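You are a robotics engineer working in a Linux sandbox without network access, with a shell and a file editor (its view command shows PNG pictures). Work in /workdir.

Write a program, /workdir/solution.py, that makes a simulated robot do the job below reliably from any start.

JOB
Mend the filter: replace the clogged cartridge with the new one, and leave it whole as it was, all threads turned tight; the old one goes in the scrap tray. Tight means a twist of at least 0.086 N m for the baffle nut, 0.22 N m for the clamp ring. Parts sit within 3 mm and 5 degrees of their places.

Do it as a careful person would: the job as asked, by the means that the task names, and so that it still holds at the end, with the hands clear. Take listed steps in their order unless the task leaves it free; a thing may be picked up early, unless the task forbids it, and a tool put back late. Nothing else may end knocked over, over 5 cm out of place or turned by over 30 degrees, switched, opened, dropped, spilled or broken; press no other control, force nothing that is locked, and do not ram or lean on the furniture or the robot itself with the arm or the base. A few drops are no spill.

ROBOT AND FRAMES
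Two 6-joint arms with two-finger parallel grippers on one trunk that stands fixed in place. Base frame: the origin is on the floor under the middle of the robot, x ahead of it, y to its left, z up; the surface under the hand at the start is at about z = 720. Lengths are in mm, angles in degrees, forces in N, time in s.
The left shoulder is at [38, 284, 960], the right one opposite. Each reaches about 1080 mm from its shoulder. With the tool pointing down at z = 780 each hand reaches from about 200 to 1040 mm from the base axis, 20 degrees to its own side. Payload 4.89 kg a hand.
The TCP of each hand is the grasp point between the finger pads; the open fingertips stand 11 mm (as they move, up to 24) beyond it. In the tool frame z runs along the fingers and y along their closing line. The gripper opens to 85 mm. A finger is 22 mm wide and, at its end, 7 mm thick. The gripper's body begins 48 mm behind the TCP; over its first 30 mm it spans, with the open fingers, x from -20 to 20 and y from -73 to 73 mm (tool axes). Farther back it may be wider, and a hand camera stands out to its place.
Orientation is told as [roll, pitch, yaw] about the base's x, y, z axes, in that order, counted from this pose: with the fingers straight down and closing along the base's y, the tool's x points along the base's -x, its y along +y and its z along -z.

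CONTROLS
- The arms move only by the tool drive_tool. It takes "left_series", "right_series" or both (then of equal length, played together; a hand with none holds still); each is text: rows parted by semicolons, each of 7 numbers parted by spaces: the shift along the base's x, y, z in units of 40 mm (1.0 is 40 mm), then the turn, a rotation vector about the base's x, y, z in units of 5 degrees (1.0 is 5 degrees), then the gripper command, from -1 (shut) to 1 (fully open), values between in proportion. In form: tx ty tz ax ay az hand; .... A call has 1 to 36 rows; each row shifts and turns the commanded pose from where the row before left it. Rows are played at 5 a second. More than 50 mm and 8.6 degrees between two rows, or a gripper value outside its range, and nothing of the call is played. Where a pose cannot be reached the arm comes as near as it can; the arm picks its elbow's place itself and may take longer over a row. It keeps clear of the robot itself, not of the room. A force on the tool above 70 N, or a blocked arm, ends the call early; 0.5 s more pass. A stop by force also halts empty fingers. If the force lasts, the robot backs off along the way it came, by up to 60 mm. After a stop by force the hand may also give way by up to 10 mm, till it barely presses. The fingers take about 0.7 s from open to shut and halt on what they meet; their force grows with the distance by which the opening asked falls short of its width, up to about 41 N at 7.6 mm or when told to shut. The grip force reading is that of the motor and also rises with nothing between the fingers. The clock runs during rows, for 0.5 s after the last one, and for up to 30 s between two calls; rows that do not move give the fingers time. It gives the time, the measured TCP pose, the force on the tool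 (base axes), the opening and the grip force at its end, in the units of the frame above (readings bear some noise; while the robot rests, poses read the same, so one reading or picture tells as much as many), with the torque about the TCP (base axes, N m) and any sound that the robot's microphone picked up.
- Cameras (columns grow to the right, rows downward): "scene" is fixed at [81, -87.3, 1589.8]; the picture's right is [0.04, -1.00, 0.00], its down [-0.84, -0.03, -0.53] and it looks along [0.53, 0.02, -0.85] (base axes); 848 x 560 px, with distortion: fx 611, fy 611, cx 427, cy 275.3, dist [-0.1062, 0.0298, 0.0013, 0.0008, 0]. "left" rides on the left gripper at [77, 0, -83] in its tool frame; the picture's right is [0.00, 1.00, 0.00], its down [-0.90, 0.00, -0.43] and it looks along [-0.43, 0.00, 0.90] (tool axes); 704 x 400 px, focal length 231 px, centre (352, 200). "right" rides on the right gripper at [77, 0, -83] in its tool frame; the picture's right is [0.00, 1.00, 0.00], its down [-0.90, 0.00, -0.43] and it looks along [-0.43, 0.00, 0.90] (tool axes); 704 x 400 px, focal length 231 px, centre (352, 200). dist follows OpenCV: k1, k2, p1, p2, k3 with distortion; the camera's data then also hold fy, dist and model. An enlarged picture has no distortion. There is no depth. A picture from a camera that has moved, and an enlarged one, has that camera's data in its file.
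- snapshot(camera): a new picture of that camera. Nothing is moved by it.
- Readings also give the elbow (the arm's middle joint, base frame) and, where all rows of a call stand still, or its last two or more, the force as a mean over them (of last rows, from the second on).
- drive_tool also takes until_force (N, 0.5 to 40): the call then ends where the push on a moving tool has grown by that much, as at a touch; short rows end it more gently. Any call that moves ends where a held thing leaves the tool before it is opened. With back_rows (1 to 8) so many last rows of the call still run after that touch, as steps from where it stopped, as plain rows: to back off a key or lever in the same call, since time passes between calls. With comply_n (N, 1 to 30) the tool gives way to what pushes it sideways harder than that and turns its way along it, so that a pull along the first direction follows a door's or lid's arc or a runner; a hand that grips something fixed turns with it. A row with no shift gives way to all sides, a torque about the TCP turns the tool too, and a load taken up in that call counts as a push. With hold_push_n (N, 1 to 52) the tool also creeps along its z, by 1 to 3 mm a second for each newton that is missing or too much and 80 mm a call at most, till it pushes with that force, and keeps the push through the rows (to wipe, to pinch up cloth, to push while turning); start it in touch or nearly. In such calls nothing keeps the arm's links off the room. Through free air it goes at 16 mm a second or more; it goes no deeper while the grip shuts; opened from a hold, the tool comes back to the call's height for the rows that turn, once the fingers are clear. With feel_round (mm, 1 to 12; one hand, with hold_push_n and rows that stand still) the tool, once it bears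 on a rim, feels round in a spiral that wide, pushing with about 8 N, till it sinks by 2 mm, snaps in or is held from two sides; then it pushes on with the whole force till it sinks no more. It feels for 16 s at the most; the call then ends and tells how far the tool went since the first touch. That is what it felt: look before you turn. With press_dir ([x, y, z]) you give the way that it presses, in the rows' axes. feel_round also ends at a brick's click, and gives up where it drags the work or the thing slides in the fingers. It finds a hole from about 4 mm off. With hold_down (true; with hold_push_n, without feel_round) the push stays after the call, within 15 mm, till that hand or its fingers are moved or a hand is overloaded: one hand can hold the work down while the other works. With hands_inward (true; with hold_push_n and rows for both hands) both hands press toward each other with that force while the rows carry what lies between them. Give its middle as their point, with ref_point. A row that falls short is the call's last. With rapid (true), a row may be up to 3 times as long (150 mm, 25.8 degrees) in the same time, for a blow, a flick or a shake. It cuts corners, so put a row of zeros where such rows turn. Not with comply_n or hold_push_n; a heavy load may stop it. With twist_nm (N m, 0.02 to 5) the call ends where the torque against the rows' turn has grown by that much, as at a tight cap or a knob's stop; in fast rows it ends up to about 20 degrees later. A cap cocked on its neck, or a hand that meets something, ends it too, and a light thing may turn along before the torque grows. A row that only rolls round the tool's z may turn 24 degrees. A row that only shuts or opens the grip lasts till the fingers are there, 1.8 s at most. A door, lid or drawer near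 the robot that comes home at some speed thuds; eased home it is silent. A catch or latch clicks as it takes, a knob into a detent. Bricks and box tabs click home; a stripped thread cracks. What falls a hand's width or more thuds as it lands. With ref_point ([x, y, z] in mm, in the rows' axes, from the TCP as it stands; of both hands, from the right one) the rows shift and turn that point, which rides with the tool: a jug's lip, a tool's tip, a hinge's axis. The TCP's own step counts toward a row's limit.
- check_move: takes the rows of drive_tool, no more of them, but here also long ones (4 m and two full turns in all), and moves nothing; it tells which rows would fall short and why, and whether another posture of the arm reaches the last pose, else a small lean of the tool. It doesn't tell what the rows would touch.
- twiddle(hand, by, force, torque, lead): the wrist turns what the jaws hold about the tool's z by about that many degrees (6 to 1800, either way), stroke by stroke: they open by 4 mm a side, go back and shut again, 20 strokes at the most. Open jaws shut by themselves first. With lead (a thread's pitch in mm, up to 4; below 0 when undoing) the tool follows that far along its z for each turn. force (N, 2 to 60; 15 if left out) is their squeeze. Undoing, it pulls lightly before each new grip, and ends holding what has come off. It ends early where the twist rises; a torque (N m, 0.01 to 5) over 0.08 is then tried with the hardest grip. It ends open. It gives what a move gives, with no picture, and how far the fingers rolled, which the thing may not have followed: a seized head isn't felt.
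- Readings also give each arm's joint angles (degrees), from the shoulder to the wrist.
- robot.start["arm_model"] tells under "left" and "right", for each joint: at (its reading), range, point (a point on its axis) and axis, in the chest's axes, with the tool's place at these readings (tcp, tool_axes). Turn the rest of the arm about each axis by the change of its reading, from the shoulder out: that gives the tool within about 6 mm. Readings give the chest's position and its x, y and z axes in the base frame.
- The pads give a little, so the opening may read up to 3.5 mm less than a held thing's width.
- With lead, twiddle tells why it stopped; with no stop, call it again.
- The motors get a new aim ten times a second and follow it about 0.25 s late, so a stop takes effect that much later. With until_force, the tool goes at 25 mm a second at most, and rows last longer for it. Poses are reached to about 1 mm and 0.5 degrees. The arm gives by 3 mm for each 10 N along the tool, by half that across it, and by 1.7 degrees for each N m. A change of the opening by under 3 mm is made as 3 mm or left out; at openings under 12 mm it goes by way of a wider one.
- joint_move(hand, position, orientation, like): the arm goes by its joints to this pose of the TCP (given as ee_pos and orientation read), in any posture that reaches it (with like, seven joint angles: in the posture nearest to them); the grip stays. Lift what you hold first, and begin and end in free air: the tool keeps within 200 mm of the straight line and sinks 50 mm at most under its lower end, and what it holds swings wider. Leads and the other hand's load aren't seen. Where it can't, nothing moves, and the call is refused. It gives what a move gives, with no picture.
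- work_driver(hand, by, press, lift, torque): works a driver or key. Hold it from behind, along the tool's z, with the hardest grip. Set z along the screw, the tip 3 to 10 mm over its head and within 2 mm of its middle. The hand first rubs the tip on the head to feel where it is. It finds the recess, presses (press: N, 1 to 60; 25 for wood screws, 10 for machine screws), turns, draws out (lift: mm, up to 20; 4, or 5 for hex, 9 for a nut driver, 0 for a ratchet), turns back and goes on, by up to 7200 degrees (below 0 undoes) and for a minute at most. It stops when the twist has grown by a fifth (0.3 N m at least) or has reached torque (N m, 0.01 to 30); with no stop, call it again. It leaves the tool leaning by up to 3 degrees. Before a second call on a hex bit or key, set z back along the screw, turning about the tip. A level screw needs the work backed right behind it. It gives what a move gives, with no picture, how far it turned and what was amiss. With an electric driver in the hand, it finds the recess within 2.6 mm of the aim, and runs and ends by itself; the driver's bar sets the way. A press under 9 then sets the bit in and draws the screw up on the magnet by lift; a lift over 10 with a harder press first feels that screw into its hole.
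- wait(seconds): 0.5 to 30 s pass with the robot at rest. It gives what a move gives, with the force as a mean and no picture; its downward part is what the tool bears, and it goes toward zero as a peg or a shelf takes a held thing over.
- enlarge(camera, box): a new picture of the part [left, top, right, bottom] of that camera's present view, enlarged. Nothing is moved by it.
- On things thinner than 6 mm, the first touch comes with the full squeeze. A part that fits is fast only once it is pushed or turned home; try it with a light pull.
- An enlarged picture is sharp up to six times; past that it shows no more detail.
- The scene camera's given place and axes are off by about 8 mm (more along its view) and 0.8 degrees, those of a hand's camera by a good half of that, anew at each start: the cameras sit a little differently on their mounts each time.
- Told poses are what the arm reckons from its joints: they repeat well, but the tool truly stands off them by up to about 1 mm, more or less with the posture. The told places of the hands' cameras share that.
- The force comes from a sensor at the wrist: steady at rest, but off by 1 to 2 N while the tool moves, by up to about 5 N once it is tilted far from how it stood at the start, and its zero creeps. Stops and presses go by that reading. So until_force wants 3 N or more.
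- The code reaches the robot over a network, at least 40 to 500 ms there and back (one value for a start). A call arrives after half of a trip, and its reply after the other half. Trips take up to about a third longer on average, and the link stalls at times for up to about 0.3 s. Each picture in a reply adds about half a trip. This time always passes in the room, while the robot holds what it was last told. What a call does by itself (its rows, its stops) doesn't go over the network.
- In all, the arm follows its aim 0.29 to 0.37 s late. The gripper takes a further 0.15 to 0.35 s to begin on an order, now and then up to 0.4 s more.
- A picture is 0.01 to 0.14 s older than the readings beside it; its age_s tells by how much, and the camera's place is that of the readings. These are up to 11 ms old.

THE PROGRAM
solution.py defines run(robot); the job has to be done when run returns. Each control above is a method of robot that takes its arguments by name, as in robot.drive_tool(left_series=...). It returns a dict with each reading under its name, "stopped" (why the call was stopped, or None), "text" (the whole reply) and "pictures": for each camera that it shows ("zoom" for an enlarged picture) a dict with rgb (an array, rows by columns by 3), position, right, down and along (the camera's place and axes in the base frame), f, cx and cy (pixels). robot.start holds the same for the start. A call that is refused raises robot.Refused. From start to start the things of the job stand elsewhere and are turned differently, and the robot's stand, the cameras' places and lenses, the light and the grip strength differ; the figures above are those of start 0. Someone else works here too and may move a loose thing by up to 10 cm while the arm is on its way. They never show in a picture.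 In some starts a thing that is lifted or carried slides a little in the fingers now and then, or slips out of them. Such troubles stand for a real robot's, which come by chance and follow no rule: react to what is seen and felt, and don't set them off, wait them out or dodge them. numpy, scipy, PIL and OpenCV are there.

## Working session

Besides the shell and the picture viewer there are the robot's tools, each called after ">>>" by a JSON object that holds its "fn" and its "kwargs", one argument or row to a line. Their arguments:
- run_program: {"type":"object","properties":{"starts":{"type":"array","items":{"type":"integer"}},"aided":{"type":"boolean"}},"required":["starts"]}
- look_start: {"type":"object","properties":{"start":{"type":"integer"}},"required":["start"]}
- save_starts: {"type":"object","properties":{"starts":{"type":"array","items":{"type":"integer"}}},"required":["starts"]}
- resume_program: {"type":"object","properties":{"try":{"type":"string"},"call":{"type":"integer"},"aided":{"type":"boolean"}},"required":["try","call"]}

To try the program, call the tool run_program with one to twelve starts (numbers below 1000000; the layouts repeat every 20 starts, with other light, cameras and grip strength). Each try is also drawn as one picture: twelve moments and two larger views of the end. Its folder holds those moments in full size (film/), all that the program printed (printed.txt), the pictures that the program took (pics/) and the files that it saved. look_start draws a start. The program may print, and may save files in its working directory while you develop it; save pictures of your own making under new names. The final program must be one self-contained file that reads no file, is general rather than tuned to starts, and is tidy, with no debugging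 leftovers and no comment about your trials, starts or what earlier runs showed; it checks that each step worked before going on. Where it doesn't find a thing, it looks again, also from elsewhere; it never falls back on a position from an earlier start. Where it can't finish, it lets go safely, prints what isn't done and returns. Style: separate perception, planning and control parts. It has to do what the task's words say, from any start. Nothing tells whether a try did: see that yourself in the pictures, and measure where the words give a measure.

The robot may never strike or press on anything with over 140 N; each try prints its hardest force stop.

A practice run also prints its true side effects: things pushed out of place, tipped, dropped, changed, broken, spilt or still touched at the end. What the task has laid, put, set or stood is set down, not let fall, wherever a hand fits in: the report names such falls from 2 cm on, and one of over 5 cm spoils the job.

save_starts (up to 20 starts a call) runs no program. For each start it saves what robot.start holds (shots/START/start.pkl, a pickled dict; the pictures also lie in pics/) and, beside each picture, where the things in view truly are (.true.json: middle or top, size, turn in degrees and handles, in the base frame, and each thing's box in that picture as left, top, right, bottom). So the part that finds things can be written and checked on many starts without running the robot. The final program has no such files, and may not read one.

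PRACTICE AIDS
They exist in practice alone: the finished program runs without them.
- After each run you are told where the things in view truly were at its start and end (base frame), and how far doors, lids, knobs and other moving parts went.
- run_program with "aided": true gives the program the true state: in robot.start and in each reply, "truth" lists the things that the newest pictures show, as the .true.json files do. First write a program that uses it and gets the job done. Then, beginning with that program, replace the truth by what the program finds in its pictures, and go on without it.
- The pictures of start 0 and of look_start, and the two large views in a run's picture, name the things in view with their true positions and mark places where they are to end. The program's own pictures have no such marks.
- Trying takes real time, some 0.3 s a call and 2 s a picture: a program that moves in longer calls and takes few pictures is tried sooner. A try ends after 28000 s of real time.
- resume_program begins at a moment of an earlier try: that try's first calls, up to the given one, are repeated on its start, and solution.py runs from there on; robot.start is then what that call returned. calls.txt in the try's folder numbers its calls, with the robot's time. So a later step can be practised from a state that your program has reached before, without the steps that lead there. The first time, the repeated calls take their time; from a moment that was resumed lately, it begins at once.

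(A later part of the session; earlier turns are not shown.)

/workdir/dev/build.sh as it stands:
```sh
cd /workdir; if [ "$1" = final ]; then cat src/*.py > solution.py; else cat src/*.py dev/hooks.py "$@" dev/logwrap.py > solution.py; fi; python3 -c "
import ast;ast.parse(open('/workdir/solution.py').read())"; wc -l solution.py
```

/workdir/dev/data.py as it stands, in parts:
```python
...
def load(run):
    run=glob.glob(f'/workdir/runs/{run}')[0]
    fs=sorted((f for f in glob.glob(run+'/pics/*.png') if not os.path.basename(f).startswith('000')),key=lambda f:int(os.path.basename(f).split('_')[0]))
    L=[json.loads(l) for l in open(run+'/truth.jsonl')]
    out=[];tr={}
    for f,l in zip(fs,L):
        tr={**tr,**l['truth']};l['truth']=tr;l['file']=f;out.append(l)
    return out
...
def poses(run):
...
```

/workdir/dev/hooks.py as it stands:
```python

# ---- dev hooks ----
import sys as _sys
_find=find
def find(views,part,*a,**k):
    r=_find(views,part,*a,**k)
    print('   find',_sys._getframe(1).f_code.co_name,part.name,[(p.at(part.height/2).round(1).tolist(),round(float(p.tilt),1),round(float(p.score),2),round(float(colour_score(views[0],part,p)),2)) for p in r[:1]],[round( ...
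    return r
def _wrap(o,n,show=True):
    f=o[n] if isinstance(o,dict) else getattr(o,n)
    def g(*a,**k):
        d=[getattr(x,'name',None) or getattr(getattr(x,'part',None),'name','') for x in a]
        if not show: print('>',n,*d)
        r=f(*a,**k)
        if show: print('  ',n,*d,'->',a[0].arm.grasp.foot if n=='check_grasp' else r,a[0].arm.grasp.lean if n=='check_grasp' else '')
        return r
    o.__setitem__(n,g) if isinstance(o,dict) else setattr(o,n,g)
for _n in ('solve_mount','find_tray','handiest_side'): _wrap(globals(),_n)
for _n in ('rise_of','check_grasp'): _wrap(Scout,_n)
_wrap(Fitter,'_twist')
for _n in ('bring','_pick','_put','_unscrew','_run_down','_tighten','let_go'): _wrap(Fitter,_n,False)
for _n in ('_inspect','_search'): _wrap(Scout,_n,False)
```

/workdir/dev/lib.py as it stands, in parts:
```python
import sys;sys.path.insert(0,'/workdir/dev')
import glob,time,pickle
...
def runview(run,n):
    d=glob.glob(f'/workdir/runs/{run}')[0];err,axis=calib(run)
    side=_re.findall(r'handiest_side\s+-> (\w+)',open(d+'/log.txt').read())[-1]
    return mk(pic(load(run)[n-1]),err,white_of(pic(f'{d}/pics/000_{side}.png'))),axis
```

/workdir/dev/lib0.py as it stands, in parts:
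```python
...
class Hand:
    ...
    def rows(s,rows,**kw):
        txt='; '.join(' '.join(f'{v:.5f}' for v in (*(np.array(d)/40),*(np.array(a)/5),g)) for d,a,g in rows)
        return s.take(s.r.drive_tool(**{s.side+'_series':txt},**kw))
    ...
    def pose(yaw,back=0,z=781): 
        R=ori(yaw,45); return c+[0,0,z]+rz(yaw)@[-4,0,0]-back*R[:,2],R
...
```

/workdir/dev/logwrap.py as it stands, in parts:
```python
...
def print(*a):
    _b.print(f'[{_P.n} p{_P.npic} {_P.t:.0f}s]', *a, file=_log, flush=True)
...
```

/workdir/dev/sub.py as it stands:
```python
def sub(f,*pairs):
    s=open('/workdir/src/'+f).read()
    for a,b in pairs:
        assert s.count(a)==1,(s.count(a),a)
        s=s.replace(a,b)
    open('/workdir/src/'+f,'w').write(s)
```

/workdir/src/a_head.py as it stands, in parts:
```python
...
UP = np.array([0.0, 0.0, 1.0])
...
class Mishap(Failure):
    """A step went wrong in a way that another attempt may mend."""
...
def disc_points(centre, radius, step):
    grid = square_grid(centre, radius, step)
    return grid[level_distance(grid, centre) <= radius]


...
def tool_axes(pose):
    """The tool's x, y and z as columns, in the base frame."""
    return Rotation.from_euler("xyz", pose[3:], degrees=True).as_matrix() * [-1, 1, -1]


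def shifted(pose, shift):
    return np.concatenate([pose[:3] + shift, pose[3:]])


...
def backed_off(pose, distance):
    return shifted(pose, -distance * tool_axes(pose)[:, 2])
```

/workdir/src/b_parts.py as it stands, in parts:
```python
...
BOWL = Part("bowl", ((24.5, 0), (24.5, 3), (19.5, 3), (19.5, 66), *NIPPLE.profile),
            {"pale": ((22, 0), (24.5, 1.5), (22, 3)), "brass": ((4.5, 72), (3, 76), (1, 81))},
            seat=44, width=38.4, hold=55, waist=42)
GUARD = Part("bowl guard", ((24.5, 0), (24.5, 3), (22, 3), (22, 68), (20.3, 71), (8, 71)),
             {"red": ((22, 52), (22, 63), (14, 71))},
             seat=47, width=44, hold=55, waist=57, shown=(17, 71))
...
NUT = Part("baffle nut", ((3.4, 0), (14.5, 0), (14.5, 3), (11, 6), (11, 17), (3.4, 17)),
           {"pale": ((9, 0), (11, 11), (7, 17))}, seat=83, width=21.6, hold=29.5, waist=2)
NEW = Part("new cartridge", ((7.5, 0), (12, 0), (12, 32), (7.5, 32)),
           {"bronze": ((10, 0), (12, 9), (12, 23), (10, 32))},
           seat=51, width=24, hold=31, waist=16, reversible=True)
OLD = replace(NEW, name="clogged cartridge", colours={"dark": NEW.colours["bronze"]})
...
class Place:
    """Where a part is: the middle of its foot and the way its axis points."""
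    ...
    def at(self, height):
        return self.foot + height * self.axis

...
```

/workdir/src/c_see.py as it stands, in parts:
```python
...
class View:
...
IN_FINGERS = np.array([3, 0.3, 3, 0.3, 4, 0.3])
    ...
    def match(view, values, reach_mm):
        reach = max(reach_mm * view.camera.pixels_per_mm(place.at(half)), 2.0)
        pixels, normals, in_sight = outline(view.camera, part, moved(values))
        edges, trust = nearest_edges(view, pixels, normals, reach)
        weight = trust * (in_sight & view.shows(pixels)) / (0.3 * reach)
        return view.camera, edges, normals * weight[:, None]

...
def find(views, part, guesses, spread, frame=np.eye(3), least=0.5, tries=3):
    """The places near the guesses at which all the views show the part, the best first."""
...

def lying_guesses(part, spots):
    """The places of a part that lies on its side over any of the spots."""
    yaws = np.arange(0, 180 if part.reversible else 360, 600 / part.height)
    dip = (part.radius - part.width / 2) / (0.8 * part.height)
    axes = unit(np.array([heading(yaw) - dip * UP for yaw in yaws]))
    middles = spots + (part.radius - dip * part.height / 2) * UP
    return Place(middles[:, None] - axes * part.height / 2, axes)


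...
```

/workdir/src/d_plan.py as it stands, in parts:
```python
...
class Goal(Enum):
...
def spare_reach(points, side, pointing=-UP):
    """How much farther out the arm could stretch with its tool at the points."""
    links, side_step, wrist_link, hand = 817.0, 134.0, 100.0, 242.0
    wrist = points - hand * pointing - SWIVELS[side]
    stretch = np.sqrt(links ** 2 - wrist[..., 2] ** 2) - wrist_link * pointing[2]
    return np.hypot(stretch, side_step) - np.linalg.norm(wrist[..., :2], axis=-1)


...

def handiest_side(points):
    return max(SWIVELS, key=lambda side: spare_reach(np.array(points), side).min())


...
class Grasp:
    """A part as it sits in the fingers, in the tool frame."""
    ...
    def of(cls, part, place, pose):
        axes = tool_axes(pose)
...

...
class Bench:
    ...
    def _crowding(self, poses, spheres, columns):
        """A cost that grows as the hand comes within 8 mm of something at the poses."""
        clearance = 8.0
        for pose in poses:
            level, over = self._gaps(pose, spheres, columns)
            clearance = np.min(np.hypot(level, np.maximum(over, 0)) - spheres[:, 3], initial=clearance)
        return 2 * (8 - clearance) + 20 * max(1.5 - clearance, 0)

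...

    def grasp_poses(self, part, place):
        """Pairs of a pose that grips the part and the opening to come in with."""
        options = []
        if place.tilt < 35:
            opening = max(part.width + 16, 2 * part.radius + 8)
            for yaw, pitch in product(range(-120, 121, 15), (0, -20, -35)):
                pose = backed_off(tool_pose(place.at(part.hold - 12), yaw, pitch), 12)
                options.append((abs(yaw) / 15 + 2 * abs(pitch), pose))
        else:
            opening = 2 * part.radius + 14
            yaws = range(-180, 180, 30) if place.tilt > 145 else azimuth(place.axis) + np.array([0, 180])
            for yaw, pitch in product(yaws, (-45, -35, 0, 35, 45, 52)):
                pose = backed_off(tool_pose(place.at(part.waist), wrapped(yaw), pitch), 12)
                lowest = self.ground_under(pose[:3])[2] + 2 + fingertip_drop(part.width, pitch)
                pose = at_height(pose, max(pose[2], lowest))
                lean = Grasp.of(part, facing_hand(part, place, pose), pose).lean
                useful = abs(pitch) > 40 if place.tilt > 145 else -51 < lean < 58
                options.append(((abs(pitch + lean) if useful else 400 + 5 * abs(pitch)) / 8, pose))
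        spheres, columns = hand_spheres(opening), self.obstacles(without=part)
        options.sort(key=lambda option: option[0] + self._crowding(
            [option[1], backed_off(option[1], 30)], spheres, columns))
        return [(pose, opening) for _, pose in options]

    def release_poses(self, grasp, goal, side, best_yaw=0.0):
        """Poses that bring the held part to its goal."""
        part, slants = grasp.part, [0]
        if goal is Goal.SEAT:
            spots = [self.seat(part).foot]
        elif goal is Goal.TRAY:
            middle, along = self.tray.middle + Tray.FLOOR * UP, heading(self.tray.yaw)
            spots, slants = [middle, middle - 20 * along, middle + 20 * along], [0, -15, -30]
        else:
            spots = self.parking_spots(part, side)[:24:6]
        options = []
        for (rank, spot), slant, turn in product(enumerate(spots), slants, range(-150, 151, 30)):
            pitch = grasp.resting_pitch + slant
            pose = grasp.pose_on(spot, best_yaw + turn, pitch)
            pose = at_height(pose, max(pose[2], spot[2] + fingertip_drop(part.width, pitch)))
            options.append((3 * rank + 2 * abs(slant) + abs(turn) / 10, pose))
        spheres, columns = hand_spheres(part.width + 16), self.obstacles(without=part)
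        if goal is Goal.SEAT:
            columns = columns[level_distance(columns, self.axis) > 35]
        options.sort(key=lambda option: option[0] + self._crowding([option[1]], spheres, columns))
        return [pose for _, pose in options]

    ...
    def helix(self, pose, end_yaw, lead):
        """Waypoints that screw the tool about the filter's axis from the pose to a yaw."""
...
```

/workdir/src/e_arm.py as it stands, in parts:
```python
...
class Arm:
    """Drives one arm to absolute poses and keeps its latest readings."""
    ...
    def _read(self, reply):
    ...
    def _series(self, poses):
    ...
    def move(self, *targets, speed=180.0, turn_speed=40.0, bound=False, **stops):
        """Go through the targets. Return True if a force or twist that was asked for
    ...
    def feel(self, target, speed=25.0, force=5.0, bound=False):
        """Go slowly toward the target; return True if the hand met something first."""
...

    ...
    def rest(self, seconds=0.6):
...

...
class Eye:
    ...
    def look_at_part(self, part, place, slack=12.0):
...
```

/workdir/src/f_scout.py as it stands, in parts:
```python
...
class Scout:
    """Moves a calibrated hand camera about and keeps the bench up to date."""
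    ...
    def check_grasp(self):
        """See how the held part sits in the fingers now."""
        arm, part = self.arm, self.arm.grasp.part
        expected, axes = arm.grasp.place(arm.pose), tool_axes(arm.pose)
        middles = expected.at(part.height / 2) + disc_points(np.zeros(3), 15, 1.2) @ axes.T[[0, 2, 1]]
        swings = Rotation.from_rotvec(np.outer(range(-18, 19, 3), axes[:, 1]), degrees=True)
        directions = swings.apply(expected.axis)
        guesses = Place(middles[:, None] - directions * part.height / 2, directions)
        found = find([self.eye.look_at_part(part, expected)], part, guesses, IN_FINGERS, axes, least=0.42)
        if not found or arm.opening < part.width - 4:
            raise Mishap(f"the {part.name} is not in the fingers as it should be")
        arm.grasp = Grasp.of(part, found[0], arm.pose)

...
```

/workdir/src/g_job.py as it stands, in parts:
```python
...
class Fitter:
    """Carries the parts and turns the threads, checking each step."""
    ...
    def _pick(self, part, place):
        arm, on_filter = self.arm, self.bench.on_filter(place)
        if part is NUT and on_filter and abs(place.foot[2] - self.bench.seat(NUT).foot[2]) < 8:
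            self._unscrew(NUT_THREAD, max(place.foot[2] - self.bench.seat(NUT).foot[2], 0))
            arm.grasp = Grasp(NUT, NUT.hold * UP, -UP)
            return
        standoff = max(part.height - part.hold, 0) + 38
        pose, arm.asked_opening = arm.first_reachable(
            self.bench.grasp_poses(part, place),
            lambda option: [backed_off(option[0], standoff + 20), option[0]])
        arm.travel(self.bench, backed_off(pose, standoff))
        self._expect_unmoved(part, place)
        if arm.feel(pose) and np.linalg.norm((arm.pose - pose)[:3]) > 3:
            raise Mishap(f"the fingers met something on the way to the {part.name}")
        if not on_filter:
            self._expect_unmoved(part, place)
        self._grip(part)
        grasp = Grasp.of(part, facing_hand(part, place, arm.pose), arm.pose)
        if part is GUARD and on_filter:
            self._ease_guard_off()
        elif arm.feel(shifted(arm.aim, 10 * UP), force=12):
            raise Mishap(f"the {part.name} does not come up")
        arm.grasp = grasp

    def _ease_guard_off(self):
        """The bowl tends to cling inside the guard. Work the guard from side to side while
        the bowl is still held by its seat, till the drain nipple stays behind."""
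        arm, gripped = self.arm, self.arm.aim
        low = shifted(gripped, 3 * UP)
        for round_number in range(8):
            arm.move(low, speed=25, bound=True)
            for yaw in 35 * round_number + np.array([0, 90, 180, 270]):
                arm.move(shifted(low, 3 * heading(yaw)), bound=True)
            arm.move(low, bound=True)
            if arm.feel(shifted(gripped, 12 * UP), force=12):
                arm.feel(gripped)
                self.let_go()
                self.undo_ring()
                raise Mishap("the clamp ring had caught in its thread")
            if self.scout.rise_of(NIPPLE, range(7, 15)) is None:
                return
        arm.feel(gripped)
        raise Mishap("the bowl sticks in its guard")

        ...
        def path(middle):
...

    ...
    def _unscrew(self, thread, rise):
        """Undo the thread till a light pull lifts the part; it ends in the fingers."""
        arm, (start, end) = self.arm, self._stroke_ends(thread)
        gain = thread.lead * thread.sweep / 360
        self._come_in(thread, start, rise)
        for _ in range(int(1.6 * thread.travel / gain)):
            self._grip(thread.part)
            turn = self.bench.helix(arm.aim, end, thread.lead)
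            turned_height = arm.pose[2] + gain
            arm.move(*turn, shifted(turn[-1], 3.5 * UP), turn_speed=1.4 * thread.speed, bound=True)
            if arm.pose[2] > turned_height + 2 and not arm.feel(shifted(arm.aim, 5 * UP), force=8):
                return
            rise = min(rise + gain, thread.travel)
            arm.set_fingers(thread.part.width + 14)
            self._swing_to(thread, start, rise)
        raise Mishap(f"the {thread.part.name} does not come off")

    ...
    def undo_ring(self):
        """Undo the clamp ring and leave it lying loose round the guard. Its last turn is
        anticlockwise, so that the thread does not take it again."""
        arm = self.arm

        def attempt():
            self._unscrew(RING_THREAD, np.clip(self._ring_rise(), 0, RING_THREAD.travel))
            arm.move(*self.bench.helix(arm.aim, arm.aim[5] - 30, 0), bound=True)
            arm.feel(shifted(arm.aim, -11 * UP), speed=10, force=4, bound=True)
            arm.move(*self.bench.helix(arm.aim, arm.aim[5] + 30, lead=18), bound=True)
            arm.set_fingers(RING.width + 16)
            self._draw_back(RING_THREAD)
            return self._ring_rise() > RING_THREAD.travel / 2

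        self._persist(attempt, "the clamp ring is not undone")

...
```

```bash
cd /workdir && cat > /tmp/e.py <<'EOF'
import sys;sys.path.insert(0,'/workdir/dev')
from sub import sub
sub('g_job.py',
("""            arm.move(low, bound=True)
            if arm.feel(shifted(gripped, 12 * UP), force=12):
""","""            arm.move(low, shifted(gripped, 9 * UP), speed=25, bound=True)
            if arm.feel(shifted(gripped, 13 * UP), force=8):
"""),
("range(7, 15)","range(8, 16)"),
('''        """Undo the clamp ring and leave it lying loose round the guard. Its last turn is
        anticlockwise, so that the thread does not take it again."""''','''        """Undo the clamp ring and leave it lying loose round the guard."""'''),
("""            arm.move(*self.bench.helix(arm.aim, arm.aim[5] - 30, 0), bound=True)
""",""),
("""            arm.move(*self.bench.helix(arm.aim, arm.aim[5] + 30, lead=18), bound=True)
""",""),
('''"""Undo the thread till a light pull lifts the part; it ends in the fingers."""''','''"""Undo the thread under a light pull till the part comes off in the fingers."""'''),
("""            turn = self.bench.helix(arm.aim, end, thread.lead)
""","""            turn = self.bench.helix(shifted(arm.aim, 1.5 * UP), end, thread.lead)
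"""),
("shifted(turn[-1], 3.5 * UP)","shifted(turn[-1], 2 * UP)"),
("self.bench.grasp_poses(part, place),","self.bench.grasp_poses(part, place, arm.side),"),
)
sub('f_scout.py',
('''        """See how the held part sits in the fingers now."""''','''        """See how the held part sits in the fingers now: slid at most, or else swung too."""'''),
("""        middles = expected.at(part.height / 2) + disc_points(np.zeros(3), 15, 1.2) @ axes.T[[0, 2, 1]]
        swings = Rotation.from_rotvec(np.outer(range(-18, 19, 3), axes[:, 1]), degrees=True)
        directions = swings.apply(expected.axis)
        guesses = Place(middles[:, None] - directions * part.height / 2, directions)
        found = find([self.eye.look_at_part(part, expected)], part, guesses, IN_FINGERS, axes, least=0.42)
""","""        slides = disc_points(np.zeros(3), 15, 1.2) @ axes.T[[0, 2, 1]]
        view = self.eye.look_at_part(part, expected)

        def fits(model, swings, least):
            turns = Rotation.from_rotvec(np.outer(swings, axes[:, 1]), degrees=True)
            guesses = centred(part, expected.at(part.height / 2) + slides, turns.apply(expected.axis))
            return find([view], model, guesses, IN_FINGERS, axes, least)

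        found = fits(replace(part, colours={}), [0], 0.55) or fits(part, range(-18, 19, 3), 0.42)
"""))
sub('c_see.py',
("""def lying_guesses(part, spots):""",'''def centred(part, middles, axes):
    """The places of a part with any of the middles and any of the axes."""
    return Place(middles[:, None] - axes * part.height / 2, axes)


def lying_guesses(part, spots):'''),
("""    middles = spots + (part.radius - dip * part.height / 2) * UP
    return Place(middles[:, None] - axes * part.height / 2, axes)
""","""    return centred(part, spots + (part.radius - dip * part.height / 2) * UP, axes)
"""))
sub('d_plan.py',
("return 2 * (8 - clearance) + 20 * max(1.5 - clearance, 0)","return 2 * (8 - clearance) + 20 * max(1.5 - clearance, 0) + 200 * max(-clearance, 0)"),
("""def handiest_side(points):""",'''def strain(pose, side):
    """A cost that grows as the pose, or the way back from it, nears the end of the reach."""
    back = backed_off(pose, 50)
    return 3 * max(40 - spare_reach(np.array([pose[:3], back[:3]]), side, tool_axes(pose)[:, 2]).min(), 0)


def handiest_side(points):'''),
("def grasp_poses(self, part, place):","def grasp_poses(self, part, place, side):"),
("""        options.sort(key=lambda option: option[0] + self._crowding(
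            [option[1], backed_off(option[1], 30)], spheres, columns))""","""        options.sort(key=lambda option: option[0] + strain(option[1], side) + self._crowding(
            [option[1], backed_off(option[1], 30)], spheres, columns))"""),
("""        options.sort(key=lambda option: option[0] + self._crowding([option[1]], spheres, columns))""",
"""        options.sort(key=lambda option: option[0] + strain(option[1], side)
                     + self._crowding([option[1]], spheres, columns))"""),
)
EOF
python3 /tmp/e.py; cat > dev/t_hand.py <<'EOF'
exec(open('/workdir/dev/lib.py').read())
import re
P={p.name:p for p in (GUARD,BOWL,NUT,NEW,OLD)}
class A: pass
from multiprocessing import Pool
def one(d):
    run=d.split('/')[-1];out=[];PO=poses(run);seen=set()
    L=open(d+'/log.txt').read().split('\n')
    for a,b in zip(L,L[1:]):
        m=re.match(r'\[(\d+) p(\d+) .*find check_grasp (.*?) \[',a)
        if not m: continue
        part=P[m.group(3)];k=re.search(r'check_grasp  -> \[(.*?)\] (\S+)',b)
        v,ax=runview(run,int(m.group(2)));pose=PO[int(m.group(1))]
        arm=A();arm.pose=pose;arm.opening=99;eye=A();eye.arm=arm;eye.look_at_part=lambda *a:v
        if abs(pose[4])<10:
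            if not k or abs(float(k.group(2)))>25: continue
            arm.grasp=Grasp(part,part.hold*UP,-UP);ref=np.array(k.group(1).split(),float);rl=float(k.group(2))
        else:
            t=[t for n,t in load(run)[int(m.group(2))-1]['truth'].items() if n==part.name]
            if not t or 10<t[0]['tilt']<170: continue
            arm.grasp=Grasp.of(part,Place(np.array(t[0]['centre'])-16*UP,UP),pose);ref=arm.grasp.foot;rl=arm.grasp.lean
        try:
            Scout(eye,None).check_grasp();e=arm.grasp.foot-ref
            if np.linalg.norm(e)>.5 or abs(arm.grasp.lean-rl)>1: out.append(f'{run} {m.group(2)} {part.name} {e} {arm.grasp.lean:.1f} {rl:.1f}')
        except Mishap: out.append(f'{run} {m.group(2)} {part.name} MISS')
    return out
ds=[d for p in sys.argv[1:] for d in sorted(glob.glob(f'/workdir/runs/{p}_start*'))]
with Pool(4) as p:
    for o in p.map(one,ds): print(*o,sep='\n',end='\n' if o else '')
EOF
nproc; time python3 dev/t_hand.py 023 024
```

```text
2
023_start20 41 baffle nut [-0.38 -0.    0.93] -0.6 -0.0
023_start21 30 clogged cartridge [-0.52  0.31  0.68] -0.4 -0.3
023_start27 30 baffle nut [ 0.41 -0.03 -0.87] -0.0 -0.5
023_start29 46 bowl [-0.18  0.03  0.74] 0.5 0.9
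023_start30 54 bowl [-0.17  0.02  0.69] 0.7 0.9
023_start32 46 bowl [-0.09  0.01  0.55] -0.1 0.2
023_start35 22 bowl [-0.12  0.03  0.73] 0.4 0.9
023_start37 25 baffle nut [-0.27  0.04  0.63] -0.4 -0.0
023_start37 41 baffle nut [-0.47 -0.05  1.04] -0.6 0.1
024_start23 42 new cartridge [ 0.18  0.25 -0.42] 54.8 54.8
024_start23 57 new cartridge [ 0.64  0.45 -0.79] 54.8 55.4
024_start40 30 baffle nut [ 0.21  0.04 -0.52] -0.4 -0.7
024_start40 52 new cartridge [ 0.43 -0.18 -1.41] -45.9 -45.7
024_start40 65 new cartridge [ 1.08  1.11 -0.48] 55.1 54.6
024_start42 18 bowl guard [ 0.8   0.26 -0.28] 0.6 1.0
024_start42 39 new cartridge [ 1.2   0.18 -1.25] -45.1 -45.2
024_start42 51 new cartridge [ 0.95  0.84 -1.23] -43.5 -44.9
024_start42 61 new cartridge [ 1.35  0.35 -2.3 ] -43.5 -41.4
024_start43 39 new cartridge [ 1.2   0.02 -1.83] -44.9 -44.7
024_start43 46 new cartridge [ 1.09  0.15 -0.6 ] -46.6 -45.9
024_start43 57 new cartridge [0.76 0.27 0.34] 55.0 55.2
024_start44 30 clogged cartridge [-1.36  0.41  1.1 ] 0.4 -0.2
024_start44 39 new cartridge [ 0.84  0.17 -0.93] -46.3 -45.1
024_start46 44 new cartridge [ 0.45  0.47 -0.35] 54.5 55.0
024_start46 62 new cartridge [ 0.97  0.01 -1.9 ] -55.3 -49.2
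024_start51 61 new cartridge [-0.39  0.07 -0.36] 55.2 55.0
024_start53 42 new cartridge [ 0.72 -0.1  -1.65] -45.6 -44.4
024_start53 66 new cartridge [ 1.17 -0.24 -1.78] -46.0 -44.9
024_start54 65 new cartridge [-0.61  0.1   0.71] 55.3 55.4
024_start54 69 new cartridge [-0.69 -0.44  0.69] -0.4 -0.6
024_start56 39 new cartridge [ 0.14  0.25 -0.64] 44.6 45.0
024_start56 54 new cartridge [ 0.62  0.4  -0.43] -46.6 -45.1
024_start56 61 new cartridge [ 1.28 -0.48 -0.82] -46.3 -44.3
024_start58 39 new cartridge [ 1.27  0.23 -1.18] -44.6 -45.8
024_start58 49 new cartridge [-0.04  0.01  2.11] -43.3 -42.5
024_start58 59 new cartridge [ 0.85  0.22 -0.89] -45.0 -45.4
024_start59 39 new cartridge [-0.63  0.74 -0.56] 55.8 54.9
024_start59 47 new cartridge [1.21 1.09 0.82] 41.8 43.6
024_start59 54 new cartridge [ 1.86  0.18 -1.32] -43.8 -43.8
real	0m24.962s
user	0m47.418s
sys	0m1.809s
```

```bash
cd /workdir && cat > dev/x_slip.py <<'EOF'

# ---- dev: inject slips early in a carry ----
_put0=Fitter._put; _state={}; _series0=Arm._series; _play0=Arm._play
_CASES=[(GUARD,Goal.ASIDE),(BOWL,Goal.ASIDE),(NUT,Goal.ASIDE),(OLD,Goal.TRAY),(NUT,Goal.SEAT),(BOWL,Goal.SEAT),(GUARD,Goal.SEAT)]
_NDROP=4
def _putx(self,goal):
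    part=self.arm.grasp.part
    if 'rng' not in _state:
        rng=_state['rng']=np.random.default_rng(int(abs(self.bench.axis.sum())*1000))
        _state['todo']=[_CASES[i] for i in rng.choice(len(_CASES),min(_NDROP,len(_CASES)),replace=False)]
    if (part,goal) in _state['todo']:
        _state['todo'].remove((part,goal)); _state['row']=int(_state['rng'].integers(0,8)); print('SLIP again',part.name,goal.name,_state['row'])
    return _put0(self,goal)
def _playx(self,poses,bound,**stops):
    if 'row' not in _state: return _play0(self,poses,bound,**stops)
    k=min(_state.pop('row'),len(poses)-1); poses=(list(poses)+[poses[-1]]*8)[:k+6]
    key=f'{self.side}_series'; rows=[r.split() for r in self._series(poses)[key].split(';')]
    for r in rows[k:k+4]: r[-1]=f'{2*(self.opening+3)/85-1:.3f}'
    self.aim=poses[-1].copy(); self._read(self.robot.drive_tool(**{key:'; '.join(' '.join(r) for r in rows)})); self.aim=self.pose.copy()
    self.rest(0.6)
    raise Mishap('dev slip')
Fitter._put=_putx; Arm._play=_playx
EOF
sh dev/build.sh dev/x_slip.py
```

```text
1607 solution.py
```

>>> {"fn": "run_program", "kwargs": {
  "starts": [60,61,62,63,65,67,68,70,71,74,77,78],
  "aided": true
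}}

```text
start 60: the program ran to its end; ended at 992 s after 563 calls; force stops 0; side effects: none; picture: runs/026_start60/film.png
truly, at the start (base frame, mm): new cartridge middle [434.0, -23.0, 736.0], turned -64.0 degrees; filter bowl middle [583.0, -89.0, 804.0], turned -135.0 degrees; bowl guard middle [583.0, -89.0, 802.0], turned -135.0 degrees; baffle nut middle [583.0, -89.0, 812.0], turned -135.0 degrees; clamp ring middle [583.0, -89.0, 766.0], turned -135.0 degrees; clogged cartridge middle [583.0, -89.0, 787.0], turned -135.0 degrees; scrap tray top [707.0, -7.0, 724.0], turned -135.0 degrees; panel switch middle [727.0, 213.0, 733.0], turned -140.0 degrees; dimmer knob middle [747.0, 104.0, 728.0], turned -135.0 degrees; driver box middle [796.0, 279.0, 735.0], turned -131.0 degrees; opal cover middle [818.0, 207.0, 727.0], turned -132.0 degrees; scrap tray middle [707.0, -7.0, 732.0], turned -135.0 degrees; opal cover middle [859.0, 166.0, 727.0], turned -137.0 degrees; dimmer module middle [808.0, 37.0, 740.0], turned -129.0 degrees; air filter leaflet middle [868.0, -243.0, 853.0], turned -122.0 degrees; light bar middle [900.0, 125.0, 731.0], turned -137.0 degrees
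truly, at the end (base frame, mm): new cartridge middle [583.0, -89.0, 787.0], turned -63.0 degrees; filter bowl middle [584.0, -88.0, 804.0], turned -137.0 degrees; bowl guard middle [583.0, -88.0, 802.0], turned -138.0 degrees; baffle nut middle [583.0, -89.0, 812.0], turned 179.0 degrees; clamp ring middle [583.0, -89.0, 766.0], turned -155.0 degrees; clogged cartridge middle [707.0, -8.0, 740.0], turned -136.0 degrees; scrap tray top [707.0, -7.0, 724.0], turned -135.0 degrees; scrap tray middle [707.0, -7.0, 732.0], turned -135.0 degrees; dimmer knob middle [747.0, 104.0, 728.0], turned -135.0 degrees; dimmer module middle [808.0, 37.0, 740.0], turned -129.0 degrees; air filter leaflet middle [868.0, -243.0, 853.0], turned -122.0 degrees

start 61: the program ran to its end; ended at 1139 s after 665 calls; force stops 0; side effects: none; picture: runs/026_start61/film.png
truly, at the start (base frame, mm): new cartridge middle [468.0, 34.0, 736.0], turned 109.0 degrees; filter bowl middle [583.0, -89.0, 804.0], turned -135.0 degrees; bowl guard middle [583.0, -89.0, 802.0], turned -135.0 degrees; clamp ring middle [583.0, -89.0, 766.0], turned -135.0 degrees; clogged cartridge middle [583.0, -89.0, 787.0], turned -135.0 degrees; scrap tray top [707.0, -7.0, 724.0], turned -135.0 degrees; panel switch middle [727.0, 213.0, 733.0], turned -140.0 degrees; air filter leaflet middle [911.0, -180.0, 853.0], turned -141.0 degrees
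truly, at the end (base frame, mm): new cartridge middle [584.0, -88.0, 787.0], turned 108.0 degrees; filter bowl middle [583.0, -88.0, 804.0], turned 131.0 degrees; bowl guard middle [584.0, -88.0, 802.0], turned -135.0 degrees; baffle nut middle [583.0, -89.0, 812.0], turned 34.0 degrees; clamp ring middle [583.0, -89.0, 766.0], turned -148.0 degrees; clogged cartridge middle [730.0, 10.0, 740.0], turned -114.0 degrees; scrap tray top [731.0, 11.0, 724.0], turned -119.0 degrees; scrap tray middle [731.0, 11.0, 732.0], turned -119.0 degrees; dimmer knob middle [747.0, 104.0, 728.0], turned -135.0 degrees; dimmer module middle [808.0, 37.0, 740.0], turned -129.0 degrees

start 62: the program ran to its end; ended at 938 s after 462 calls; force stops 0; side effects: none; picture: runs/026_start62/film.png
truly, at the start (base frame, mm): new cartridge middle [818.0, -86.0, 736.0], turned 50.0 degrees; filter bowl middle [725.0, 0.0, 804.0], turned -90.0 degrees; bowl guard middle [725.0, 0.0, 802.0], turned -90.0 degrees; clamp ring middle [725.0, 0.0, 766.0], turned -90.0 degrees; clogged cartridge middle [725.0, 0.0, 787.0], turned -90.0 degrees; scrap tray top [755.0, 145.0, 724.0], turned -90.0 degrees; dimmer knob middle [705.0, 252.0, 728.0], turned -90.0 degrees; panel switch middle [613.0, 315.0, 733.0], turned -95.0 degrees; dimmer module middle [795.0, 248.0, 740.0], turned -84.0 degrees; scrap tray middle [755.0, 145.0, 732.0], turned -90.0 degrees; opal cover middle [682.0, 375.0, 727.0], turned -87.0 degrees; opal cover middle [740.0, 375.0, 727.0], turned -92.0 degrees; driver box middle [615.0, 410.0, 735.0], turned -86.0 degrees; light bar middle [798.0, 375.0, 731.0], turned -92.0 degrees; light bar middle [850.0, 375.0, 731.0], turned -88.0 degrees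; air filter leaflet middle [1025.0, 166.0, 853.0], turned -103.0 degrees
truly, at the end (base frame, mm): new cartridge middle [818.0, -86.0, 736.0], turned 50.0 degrees; filter bowl middle [616.0, -100.0, 760.0], turned -89.0 degrees; bowl guard middle [646.0, 3.0, 755.0], turned -86.0 degrees; baffle nut middle [650.0, 125.0, 733.0], turned -14.0 degrees; clamp ring middle [646.0, 3.0, 728.0], turned 26.0 degrees; clogged cartridge middle [626.0, 111.0, 736.0], turned -89.0 degrees; scrap tray top [755.0, 145.0, 724.0], turned -90.0 degrees; scrap tray middle [755.0, 145.0, 732.0], turned -90.0 degrees; dimmer knob middle [705.0, 252.0, 728.0], turned -90.0 degrees; dimmer module middle [795.0, 248.0, 740.0], turned -84.0 degrees; panel switch middle [613.0, 315.0, 733.0], turned -95.0 degrees

start 63: the program ran to its end; ended at 409 s after 189 calls; force stops 0; side effects: none; picture: runs/026_start63/film.png
truly, at the start (base frame, mm): new cartridge middle [689.0, -159.0, 736.0], turned -70.0 degrees; filter bowl middle [583.0, -18.0, 804.0], turned -135.0 degrees; bowl guard middle [583.0, -18.0, 802.0], turned -135.0 degrees; clamp ring middle [583.0, -18.0, 766.0], turned -135.0 degrees; clogged cartridge middle [583.0, -18.0, 787.0], turned -135.0 degrees; scrap tray top [707.0, 63.0, 724.0], turned -135.0 degrees; panel switch middle [727.0, 284.0, 733.0], turned -140.0 degrees; dimmer knob middle [747.0, 174.0, 728.0], turned -135.0 degrees; driver box middle [796.0, 350.0, 735.0], turned -131.0 degrees; opal cover middle [818.0, 278.0, 727.0], turned -132.0 degrees; scrap tray middle [707.0, 63.0, 732.0], turned -135.0 degrees; dimmer module middle [808.0, 108.0, 740.0], turned -129.0 degrees; opal cover middle [859.0, 237.0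, 727.0], turned -137.0 degrees; air filter leaflet middle [870.0, -184.0, 853.0], turned -131.0 degrees; light bar middle [900.0, 196.0, 731.0], turned -137.0 degrees
truly, at the end (base frame, mm): new cartridge middle [689.0, -159.0, 736.0], turned -70.0 degrees; filter bowl middle [525.0, 49.0, 760.0], turned -133.0 degrees; bowl guard middle [524.0, 49.0, 758.0], turned -134.0 degrees; baffle nut middle [583.0, -18.0, 812.0], turned -135.0 degrees; clamp ring middle [524.0, 49.0, 728.0], turned -133.0 degrees; clogged cartridge middle [583.0, -18.0, 787.0], turned -135.0 degrees; scrap tray top [707.0, 63.0, 724.0], turned -135.0 degrees; scrap tray middle [707.0, 63.0, 732.0], turned -135.0 degrees; dimmer knob middle [747.0, 174.0, 728.0], turned -135.0 degrees; dimmer module middle [808.0, 108.0, 740.0], turned -129.0 degrees

start 65: the program ran to its end; ended at 599 s after 278 calls; force stops 0; side effects: none; picture: runs/026_start65/film.png
truly, at the start (base frame, mm): new cartridge middle [643.0, -69.0, 736.0], turned -68.0 degrees; filter bowl middle [583.0, -18.0, 804.0], turned -135.0 degrees; bowl guard middle [583.0, -18.0, 802.0], turned -135.0 degrees; clamp ring middle [583.0, -18.0, 766.0], turned -135.0 degrees; clogged cartridge middle [583.0, -18.0, 787.0], turned -135.0 degrees; scrap tray top [707.0, 63.0, 724.0], turned -135.0 degrees; panel switch middle [727.0, 284.0, 733.0], turned -140.0 degrees; dimmer knob middle [747.0, 174.0, 728.0], turned -135.0 degrees; driver box middle [796.0, 350.0, 735.0], turned -131.0 degrees; air filter leaflet middle [933.0, -137.0, 853.0], turned -136.0 degrees; opal cover middle [818.0, 278.0, 727.0], turned -132.0 degrees; scrap tray middle [707.0, 63.0, 732.0], turned -135.0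 degrees; dimmer module middle [808.0, 108.0, 740.0], turned -129.0 degrees; opal cover middle [859.0, 237.0, 727.0], turned -137.0 degrees
truly, at the end (base frame, mm): new cartridge middle [643.0, -69.0, 736.0], turned -68.0 degrees; filter bowl middle [521.0, -85.0, 741.0], turned -147.0 degrees; bowl guard middle [503.0, 73.0, 755.0], turned -135.0 degrees; baffle nut middle [583.0, -18.0, 812.0], turned -135.0 degrees; clamp ring middle [503.0, 73.0, 728.0], turned -133.0 degrees; clogged cartridge middle [583.0, -18.0, 787.0], turned -135.0 degrees; scrap tray top [707.0, 63.0, 724.0], turned -135.0 degrees; scrap tray middle [707.0, 63.0, 732.0], turned -135.0 degrees; dimmer knob middle [747.0, 174.0, 728.0], turned -135.0 degrees; dimmer module middle [808.0, 108.0, 740.0], turned -129.0 degrees

start 67: the program ran to its end; ended at 716 s after 341 calls; force stops 0; side effects: af baffle on the floor; picture: runs/026_start67/film.png
truly, at the start (base frame, mm): new cartridge middle [576.0, 10.0, 736.0], turned 21.0 degrees; filter bowl middle [583.0, -89.0, 804.0], turned -135.0 degrees; bowl guard middle [583.0, -89.0, 802.0], turned -135.0 degrees; clamp ring middle [583.0, -89.0, 766.0], turned -135.0 degrees; clogged cartridge middle [583.0, -89.0, 787.0], turned -135.0 degrees; scrap tray top [707.0, -7.0, 724.0], turned -135.0 degrees; air filter leaflet middle [873.0, -207.0, 853.0], turned -131.0 degrees; panel switch middle [727.0, 213.0, 733.0], turned -140.0 degrees; dimmer knob middle [747.0, 104.0, 728.0], turned -135.0 degrees; scrap tray middle [707.0, -7.0, 732.0], turned -135.0 degrees
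truly, at the end (base frame, mm): new cartridge middle [576.0, 10.0, 736.0], turned 21.0 degrees; filter bowl middle [473.0, -29.0, 760.0], turned -135.0 degrees; bowl guard middle [663.0, -178.0, 755.0], turned -135.0 degrees; clamp ring middle [663.0, -178.0, 728.0], turned -17.0 degrees; clogged cartridge middle [583.0, -88.0, 787.0], turned -135.0 degrees; scrap tray top [707.0, -7.0, 724.0], turned -135.0 degrees; scrap tray middle [707.0, -7.0, 732.0], turned -135.0 degrees; dimmer knob middle [747.0, 104.0, 728.0], turned -135.0 degrees; dimmer module middle [808.0, 37.0, 740.0], turned -129.0 degrees; air filter leaflet middle [873.0, -207.0, 853.0], turned -131.0 degrees

start 68: the program ran to its end; ended at 898 s after 447 calls; force stops 0; side effects: none; picture: runs/026_start68/film.png
truly, at the start (base frame, mm): new cartridge middle [596.0, -112.0, 736.0], turned 165.0 degrees; filter bowl middle [583.0, -18.0, 804.0], turned -135.0 degrees; bowl guard middle [583.0, -18.0, 802.0], turned -135.0 degrees; clamp ring middle [583.0, -18.0, 766.0], turned -135.0 degrees; clogged cartridge middle [583.0, -18.0, 787.0], turned -135.0 degrees; scrap tray top [707.0, 63.0, 724.0], turned -135.0 degrees; scrap tray middle [707.0, 63.0, 732.0], turned -135.0 degrees; dimmer knob middle [747.0, 174.0, 728.0], turned -135.0 degrees; panel switch middle [727.0, 284.0, 733.0], turned -140.0 degrees
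truly, at the end (base frame, mm): new cartridge middle [596.0, -112.0, 736.0], turned 165.0 degrees; filter bowl middle [584.0, 133.0, 760.0], turned -134.0 degrees; bowl guard middle [523.0, 37.0, 755.0], turned -142.0 degrees; baffle nut middle [437.0, -18.0, 732.0], turned 77.0 degrees; clamp ring middle [524.0, 37.0, 728.0], turned 106.0 degrees; clogged cartridge middle [583.0, -18.0, 787.0], turned -135.0 degrees; scrap tray top [707.0, 63.0, 724.0], turned -135.0 degrees; scrap tray middle [707.0, 63.0, 732.0], turned -135.0 degrees; dimmer knob middle [747.0, 174.0, 728.0], turned -135.0 degrees; dimmer module middle [808.0, 108.0, 740.0], turned -129.0 degrees

start 70: the program ran to its end; ended at 734 s after 427 calls; force stops 0; side effects: af clogged was dropped, not set down; picture: runs/026_start70/film.png
truly, at the start (base frame, mm): new cartridge middle [639.0, -129.0, 736.0], turned -155.0 degrees; filter bowl middle [625.0, 0.0, 804.0], turned -90.0 degrees; bowl guard middle [625.0, 0.0, 802.0], turned -90.0 degrees; clamp ring middle [625.0, 0.0, 766.0], turned -90.0 degrees; clogged cartridge middle [625.0, 0.0, 787.0], turned -90.0 degrees; scrap tray top [655.0, 145.0, 724.0], turned -90.0 degrees; dimmer module middle [695.0, 248.0, 740.0], turned -84.0 degrees; dimmer knob middle [605.0, 252.0, 728.0], turned -90.0 degrees; opal cover middle [640.0, 375.0, 727.0], turned -92.0 degrees; opal cover middle [582.0, 375.0, 727.0], turned -87.0 degrees; light bar middle [698.0, 375.0, 731.0], turned -92.0 degrees; panel switch middle [513.0, 315.0, 733.0], turned -95.0 degrees; scrap tray middle [655.0, 145.0, 732.0], turned -90.0 degrees; light bar middle [750.0, 375.0, 731.0], turned -88.0 degrees; driver box middle [515.0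, 410.0, 735.0], turned -86.0 degrees; air filter leaflet middle [876.0, 40.0, 853.0], turned -89.0 degrees
truly, at the end (base frame, mm): new cartridge middle [639.0, -129.0, 736.0], turned -155.0 degrees; filter bowl middle [525.0, -110.0, 760.0], turned -91.0 degrees; bowl guard middle [506.0, 0.0, 755.0], turned -90.0 degrees; baffle nut middle [525.0, 109.0, 728.0], turned 25.0 degrees; clamp ring middle [507.0, 0.0, 728.0], turned -88.0 degrees; clogged cartridge middle [639.0, 68.0, 735.0], turned -12.0 degrees; scrap tray top [655.0, 145.0, 724.0], turned -90.0 degrees; scrap tray middle [655.0, 145.0, 732.0], turned -90.0 degrees; dimmer knob middle [605.0, 252.0, 728.0], turned -90.0 degrees; air filter leaflet middle [876.0, 40.0, 853.0], turned -89.0 degrees; dimmer module middle [695.0, 248.0, 740.0], turned -84.0 degrees; panel switch middle [513.0, 315.0, 733.0], turned -95.0 degrees

start 71: the program ran to its end; ended at 1078 s after 560 calls; force stops 0; side effects: none; picture: runs/026_start71/film.png
truly, at the start (base frame, mm): new cartridge middle [603.0, 25.0, 736.0], turned -42.0 degrees; filter bowl middle [583.0, -89.0, 804.0], turned -135.0 degrees; bowl guard middle [583.0, -89.0, 802.0], turned -135.0 degrees; clamp ring middle [583.0, -89.0, 766.0], turned -135.0 degrees; clogged cartridge middle [583.0, -89.0, 787.0], turned -135.0 degrees; scrap tray top [707.0, -7.0, 724.0], turned -135.0 degrees; air filter leaflet middle [786.0, -229.0, 853.0], turned -133.0 degrees; scrap tray middle [707.0, -7.0, 732.0], turned -135.0 degrees; panel switch middle [727.0, 213.0, 733.0], turned -140.0 degrees
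truly, at the end (base frame, mm): new cartridge middle [584.0, -89.0, 787.0], turned -42.0 degrees; filter bowl middle [584.0, -88.0, 804.0], turned -136.0 degrees; bowl guard middle [584.0, -88.0, 802.0], turned -136.0 degrees; baffle nut middle [583.0, -89.0, 812.0], turned 14.0 degrees; clamp ring middle [583.0, -89.0, 766.0], turned -35.0 degrees; clogged cartridge middle [707.0, -9.0, 740.0], turned -135.0 degrees; scrap tray top [707.0, -7.0, 724.0], turned -135.0 degrees; scrap tray middle [707.0, -7.0, 732.0], turned -135.0 degrees; air filter leaflet middle [786.0, -229.0, 853.0], turned -133.0 degrees; dimmer knob middle [747.0, 104.0, 728.0], turned -135.0 degrees; dimmer module middle [808.0, 37.0, 740.0], turned -129.0 degrees

start 74: the program ran to its end; ended at 1086 s after 586 calls; force stops 0; side effects: none; picture: runs/026_start74/film.png
truly, at the start (base frame, mm): new cartridge middle [629.0, -119.0, 736.0], turned -67.0 degrees; filter bowl middle [725.0, 0.0, 804.0], turned -90.0 degrees; bowl guard middle [725.0, 0.0, 802.0], turned -90.0 degrees; clamp ring middle [725.0, 0.0, 766.0], turned -90.0 degrees; clogged cartridge middle [725.0, 0.0, 787.0], turned -90.0 degrees; scrap tray top [755.0, 145.0, 724.0], turned -90.0 degrees; panel switch middle [613.0, 315.0, 733.0], turned -95.0 degrees; dimmer knob middle [705.0, 252.0, 728.0], turned -90.0 degrees; driver box middle [615.0, 410.0, 735.0], turned -86.0 degrees; opal cover middle [682.0, 375.0, 727.0], turned -87.0 degrees; scrap tray middle [755.0, 145.0, 732.0], turned -90.0 degrees
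truly, at the end (base frame, mm): new cartridge middle [724.0, 0.0, 787.0], turned -67.0 degrees; filter bowl middle [726.0, 0.0, 804.0], turned -90.0 degrees; bowl guard middle [725.0, 0.0, 802.0], turned -87.0 degrees; baffle nut middle [725.0, 0.0, 812.0], turned 62.0 degrees; clamp ring middle [725.0, 0.0, 766.0], turned 8.0 degrees; clogged cartridge middle [756.0, 159.0, 740.0], turned -45.0 degrees; scrap tray top [756.0, 161.0, 724.0], turned -92.0 degrees; scrap tray middle [756.0, 161.0, 732.0], turned -92.0 degrees; dimmer knob middle [705.0, 252.0, 728.0], turned -90.0 degrees; dimmer module middle [795.0, 248.0, 740.0], turned -84.0 degrees; panel switch middle [613.0, 315.0, 733.0], turned -95.0 degrees

start 77: the program ran to its end; ended at 547 s after 252 calls; force stops 0; side effects: none; picture: runs/026_start77/film.png
truly, at the start (base frame, mm): new cartridge middle [497.0, -28.0, 736.0], turned 78.0 degrees; filter bowl middle [654.0, -89.0, 804.0], turned -135.0 degrees; bowl guard middle [654.0, -89.0, 802.0], turned -135.0 degrees; clamp ring middle [654.0, -89.0, 766.0], turned -135.0 degrees; clogged cartridge middle [654.0, -89.0, 787.0], turned -135.0 degrees; scrap tray top [778.0, -7.0, 724.0], turned -135.0 degrees; panel switch middle [798.0, 213.0, 733.0], turned -140.0 degrees; dimmer knob middle [818.0, 104.0, 728.0], turned -135.0 degrees; scrap tray middle [778.0, -7.0, 732.0], turned -135.0 degrees; driver box middle [866.0, 279.0, 735.0], turned -131.0 degrees; opal cover middle [889.0, 207.0, 727.0], turned -132.0 degrees; dimmer module middle [879.0, 37.0, 740.0], turned -129.0 degrees; opal cover middle [930.0, 166.0, 727.0], turned -137.0 degrees
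truly, at the end (base frame, mm): new cartridge middle [495.0, -29.0, 736.0], turned 79.0 degrees; filter bowl middle [738.0, -78.0, 741.0], turned 14.0 degrees; bowl guard middle [592.0, 23.0, 755.0], turned 108.0 degrees; baffle nut middle [654.0, -89.0, 812.0], turned -135.0 degrees; clamp ring middle [592.0, 23.0, 728.0], turned -167.0 degrees; clogged cartridge middle [654.0, -89.0, 787.0], turned -135.0 degrees; scrap tray top [780.0, -5.0, 724.0], turned -135.0 degrees; scrap tray middle [780.0, -5.0, 732.0], turned -135.0 degrees; dimmer knob middle [818.0, 104.0, 728.0], turned -135.0 degrees; air filter leaflet middle [931.0, -206.0, 853.0], turned -137.0 degrees; dimmer module middle [879.0, 37.0, 740.0], turned -129.0 degrees

start 78: the program ran to its end; ended at 690 s after 422 calls; force stops 0; side effects: none; picture: runs/026_start78/film.png
truly, at the start (base frame, mm): new cartridge middle [719.0, -99.0, 736.0], turned 85.0 degrees; filter bowl middle [625.0, 0.0, 804.0], turned -90.0 degrees; bowl guard middle [625.0, 0.0, 802.0], turned -90.0 degrees; clamp ring middle [625.0, 0.0, 766.0], turned -90.0 degrees; clogged cartridge middle [625.0, 0.0, 787.0], turned -90.0 degrees; scrap tray top [655.0, 145.0, 724.0], turned -90.0 degrees; dimmer knob middle [605.0, 252.0, 728.0], turned -90.0 degrees; scrap tray middle [655.0, 145.0, 732.0], turned -90.0 degrees; dimmer module middle [695.0, 248.0, 740.0], turned -84.0 degrees; panel switch middle [513.0, 315.0, 733.0], turned -95.0 degrees; opal cover middle [582.0, 375.0, 727.0], turned -87.0 degrees; opal cover middle [640.0, 375.0, 727.0], turned -92.0 degrees; light bar middle [698.0, 375.0, 731.0], turned -92.0 degrees; driver box middle [515.0, 410.0, 735.0], turned -86.0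 degrees; air filter leaflet middle [914.0, 178.0, 853.0], turned -90.0 degrees
truly, at the end (base frame, mm): new cartridge middle [719.0, -99.0, 736.0], turned 85.0 degrees; filter bowl middle [736.0, 10.0, 760.0], turned -90.0 degrees; bowl guard middle [506.0, 0.0, 755.0], turned -89.0 degrees; baffle nut middle [524.0, -110.0, 728.0], turned -25.0 degrees; clamp ring middle [507.0, 1.0, 728.0], turned -88.0 degrees; clogged cartridge middle [606.0, 77.0, 732.0], turned 71.0 degrees; scrap tray top [667.0, 149.0, 724.0], turned -93.0 degrees; scrap tray middle [667.0, 149.0, 732.0], turned -93.0 degrees; dimmer knob middle [605.0, 252.0, 728.0], turned -90.0 degrees; dimmer module middle [695.0, 248.0, 740.0], turned -84.0 degrees; panel switch middle [513.0, 315.0, 733.0], turned -95.0 degrees
```

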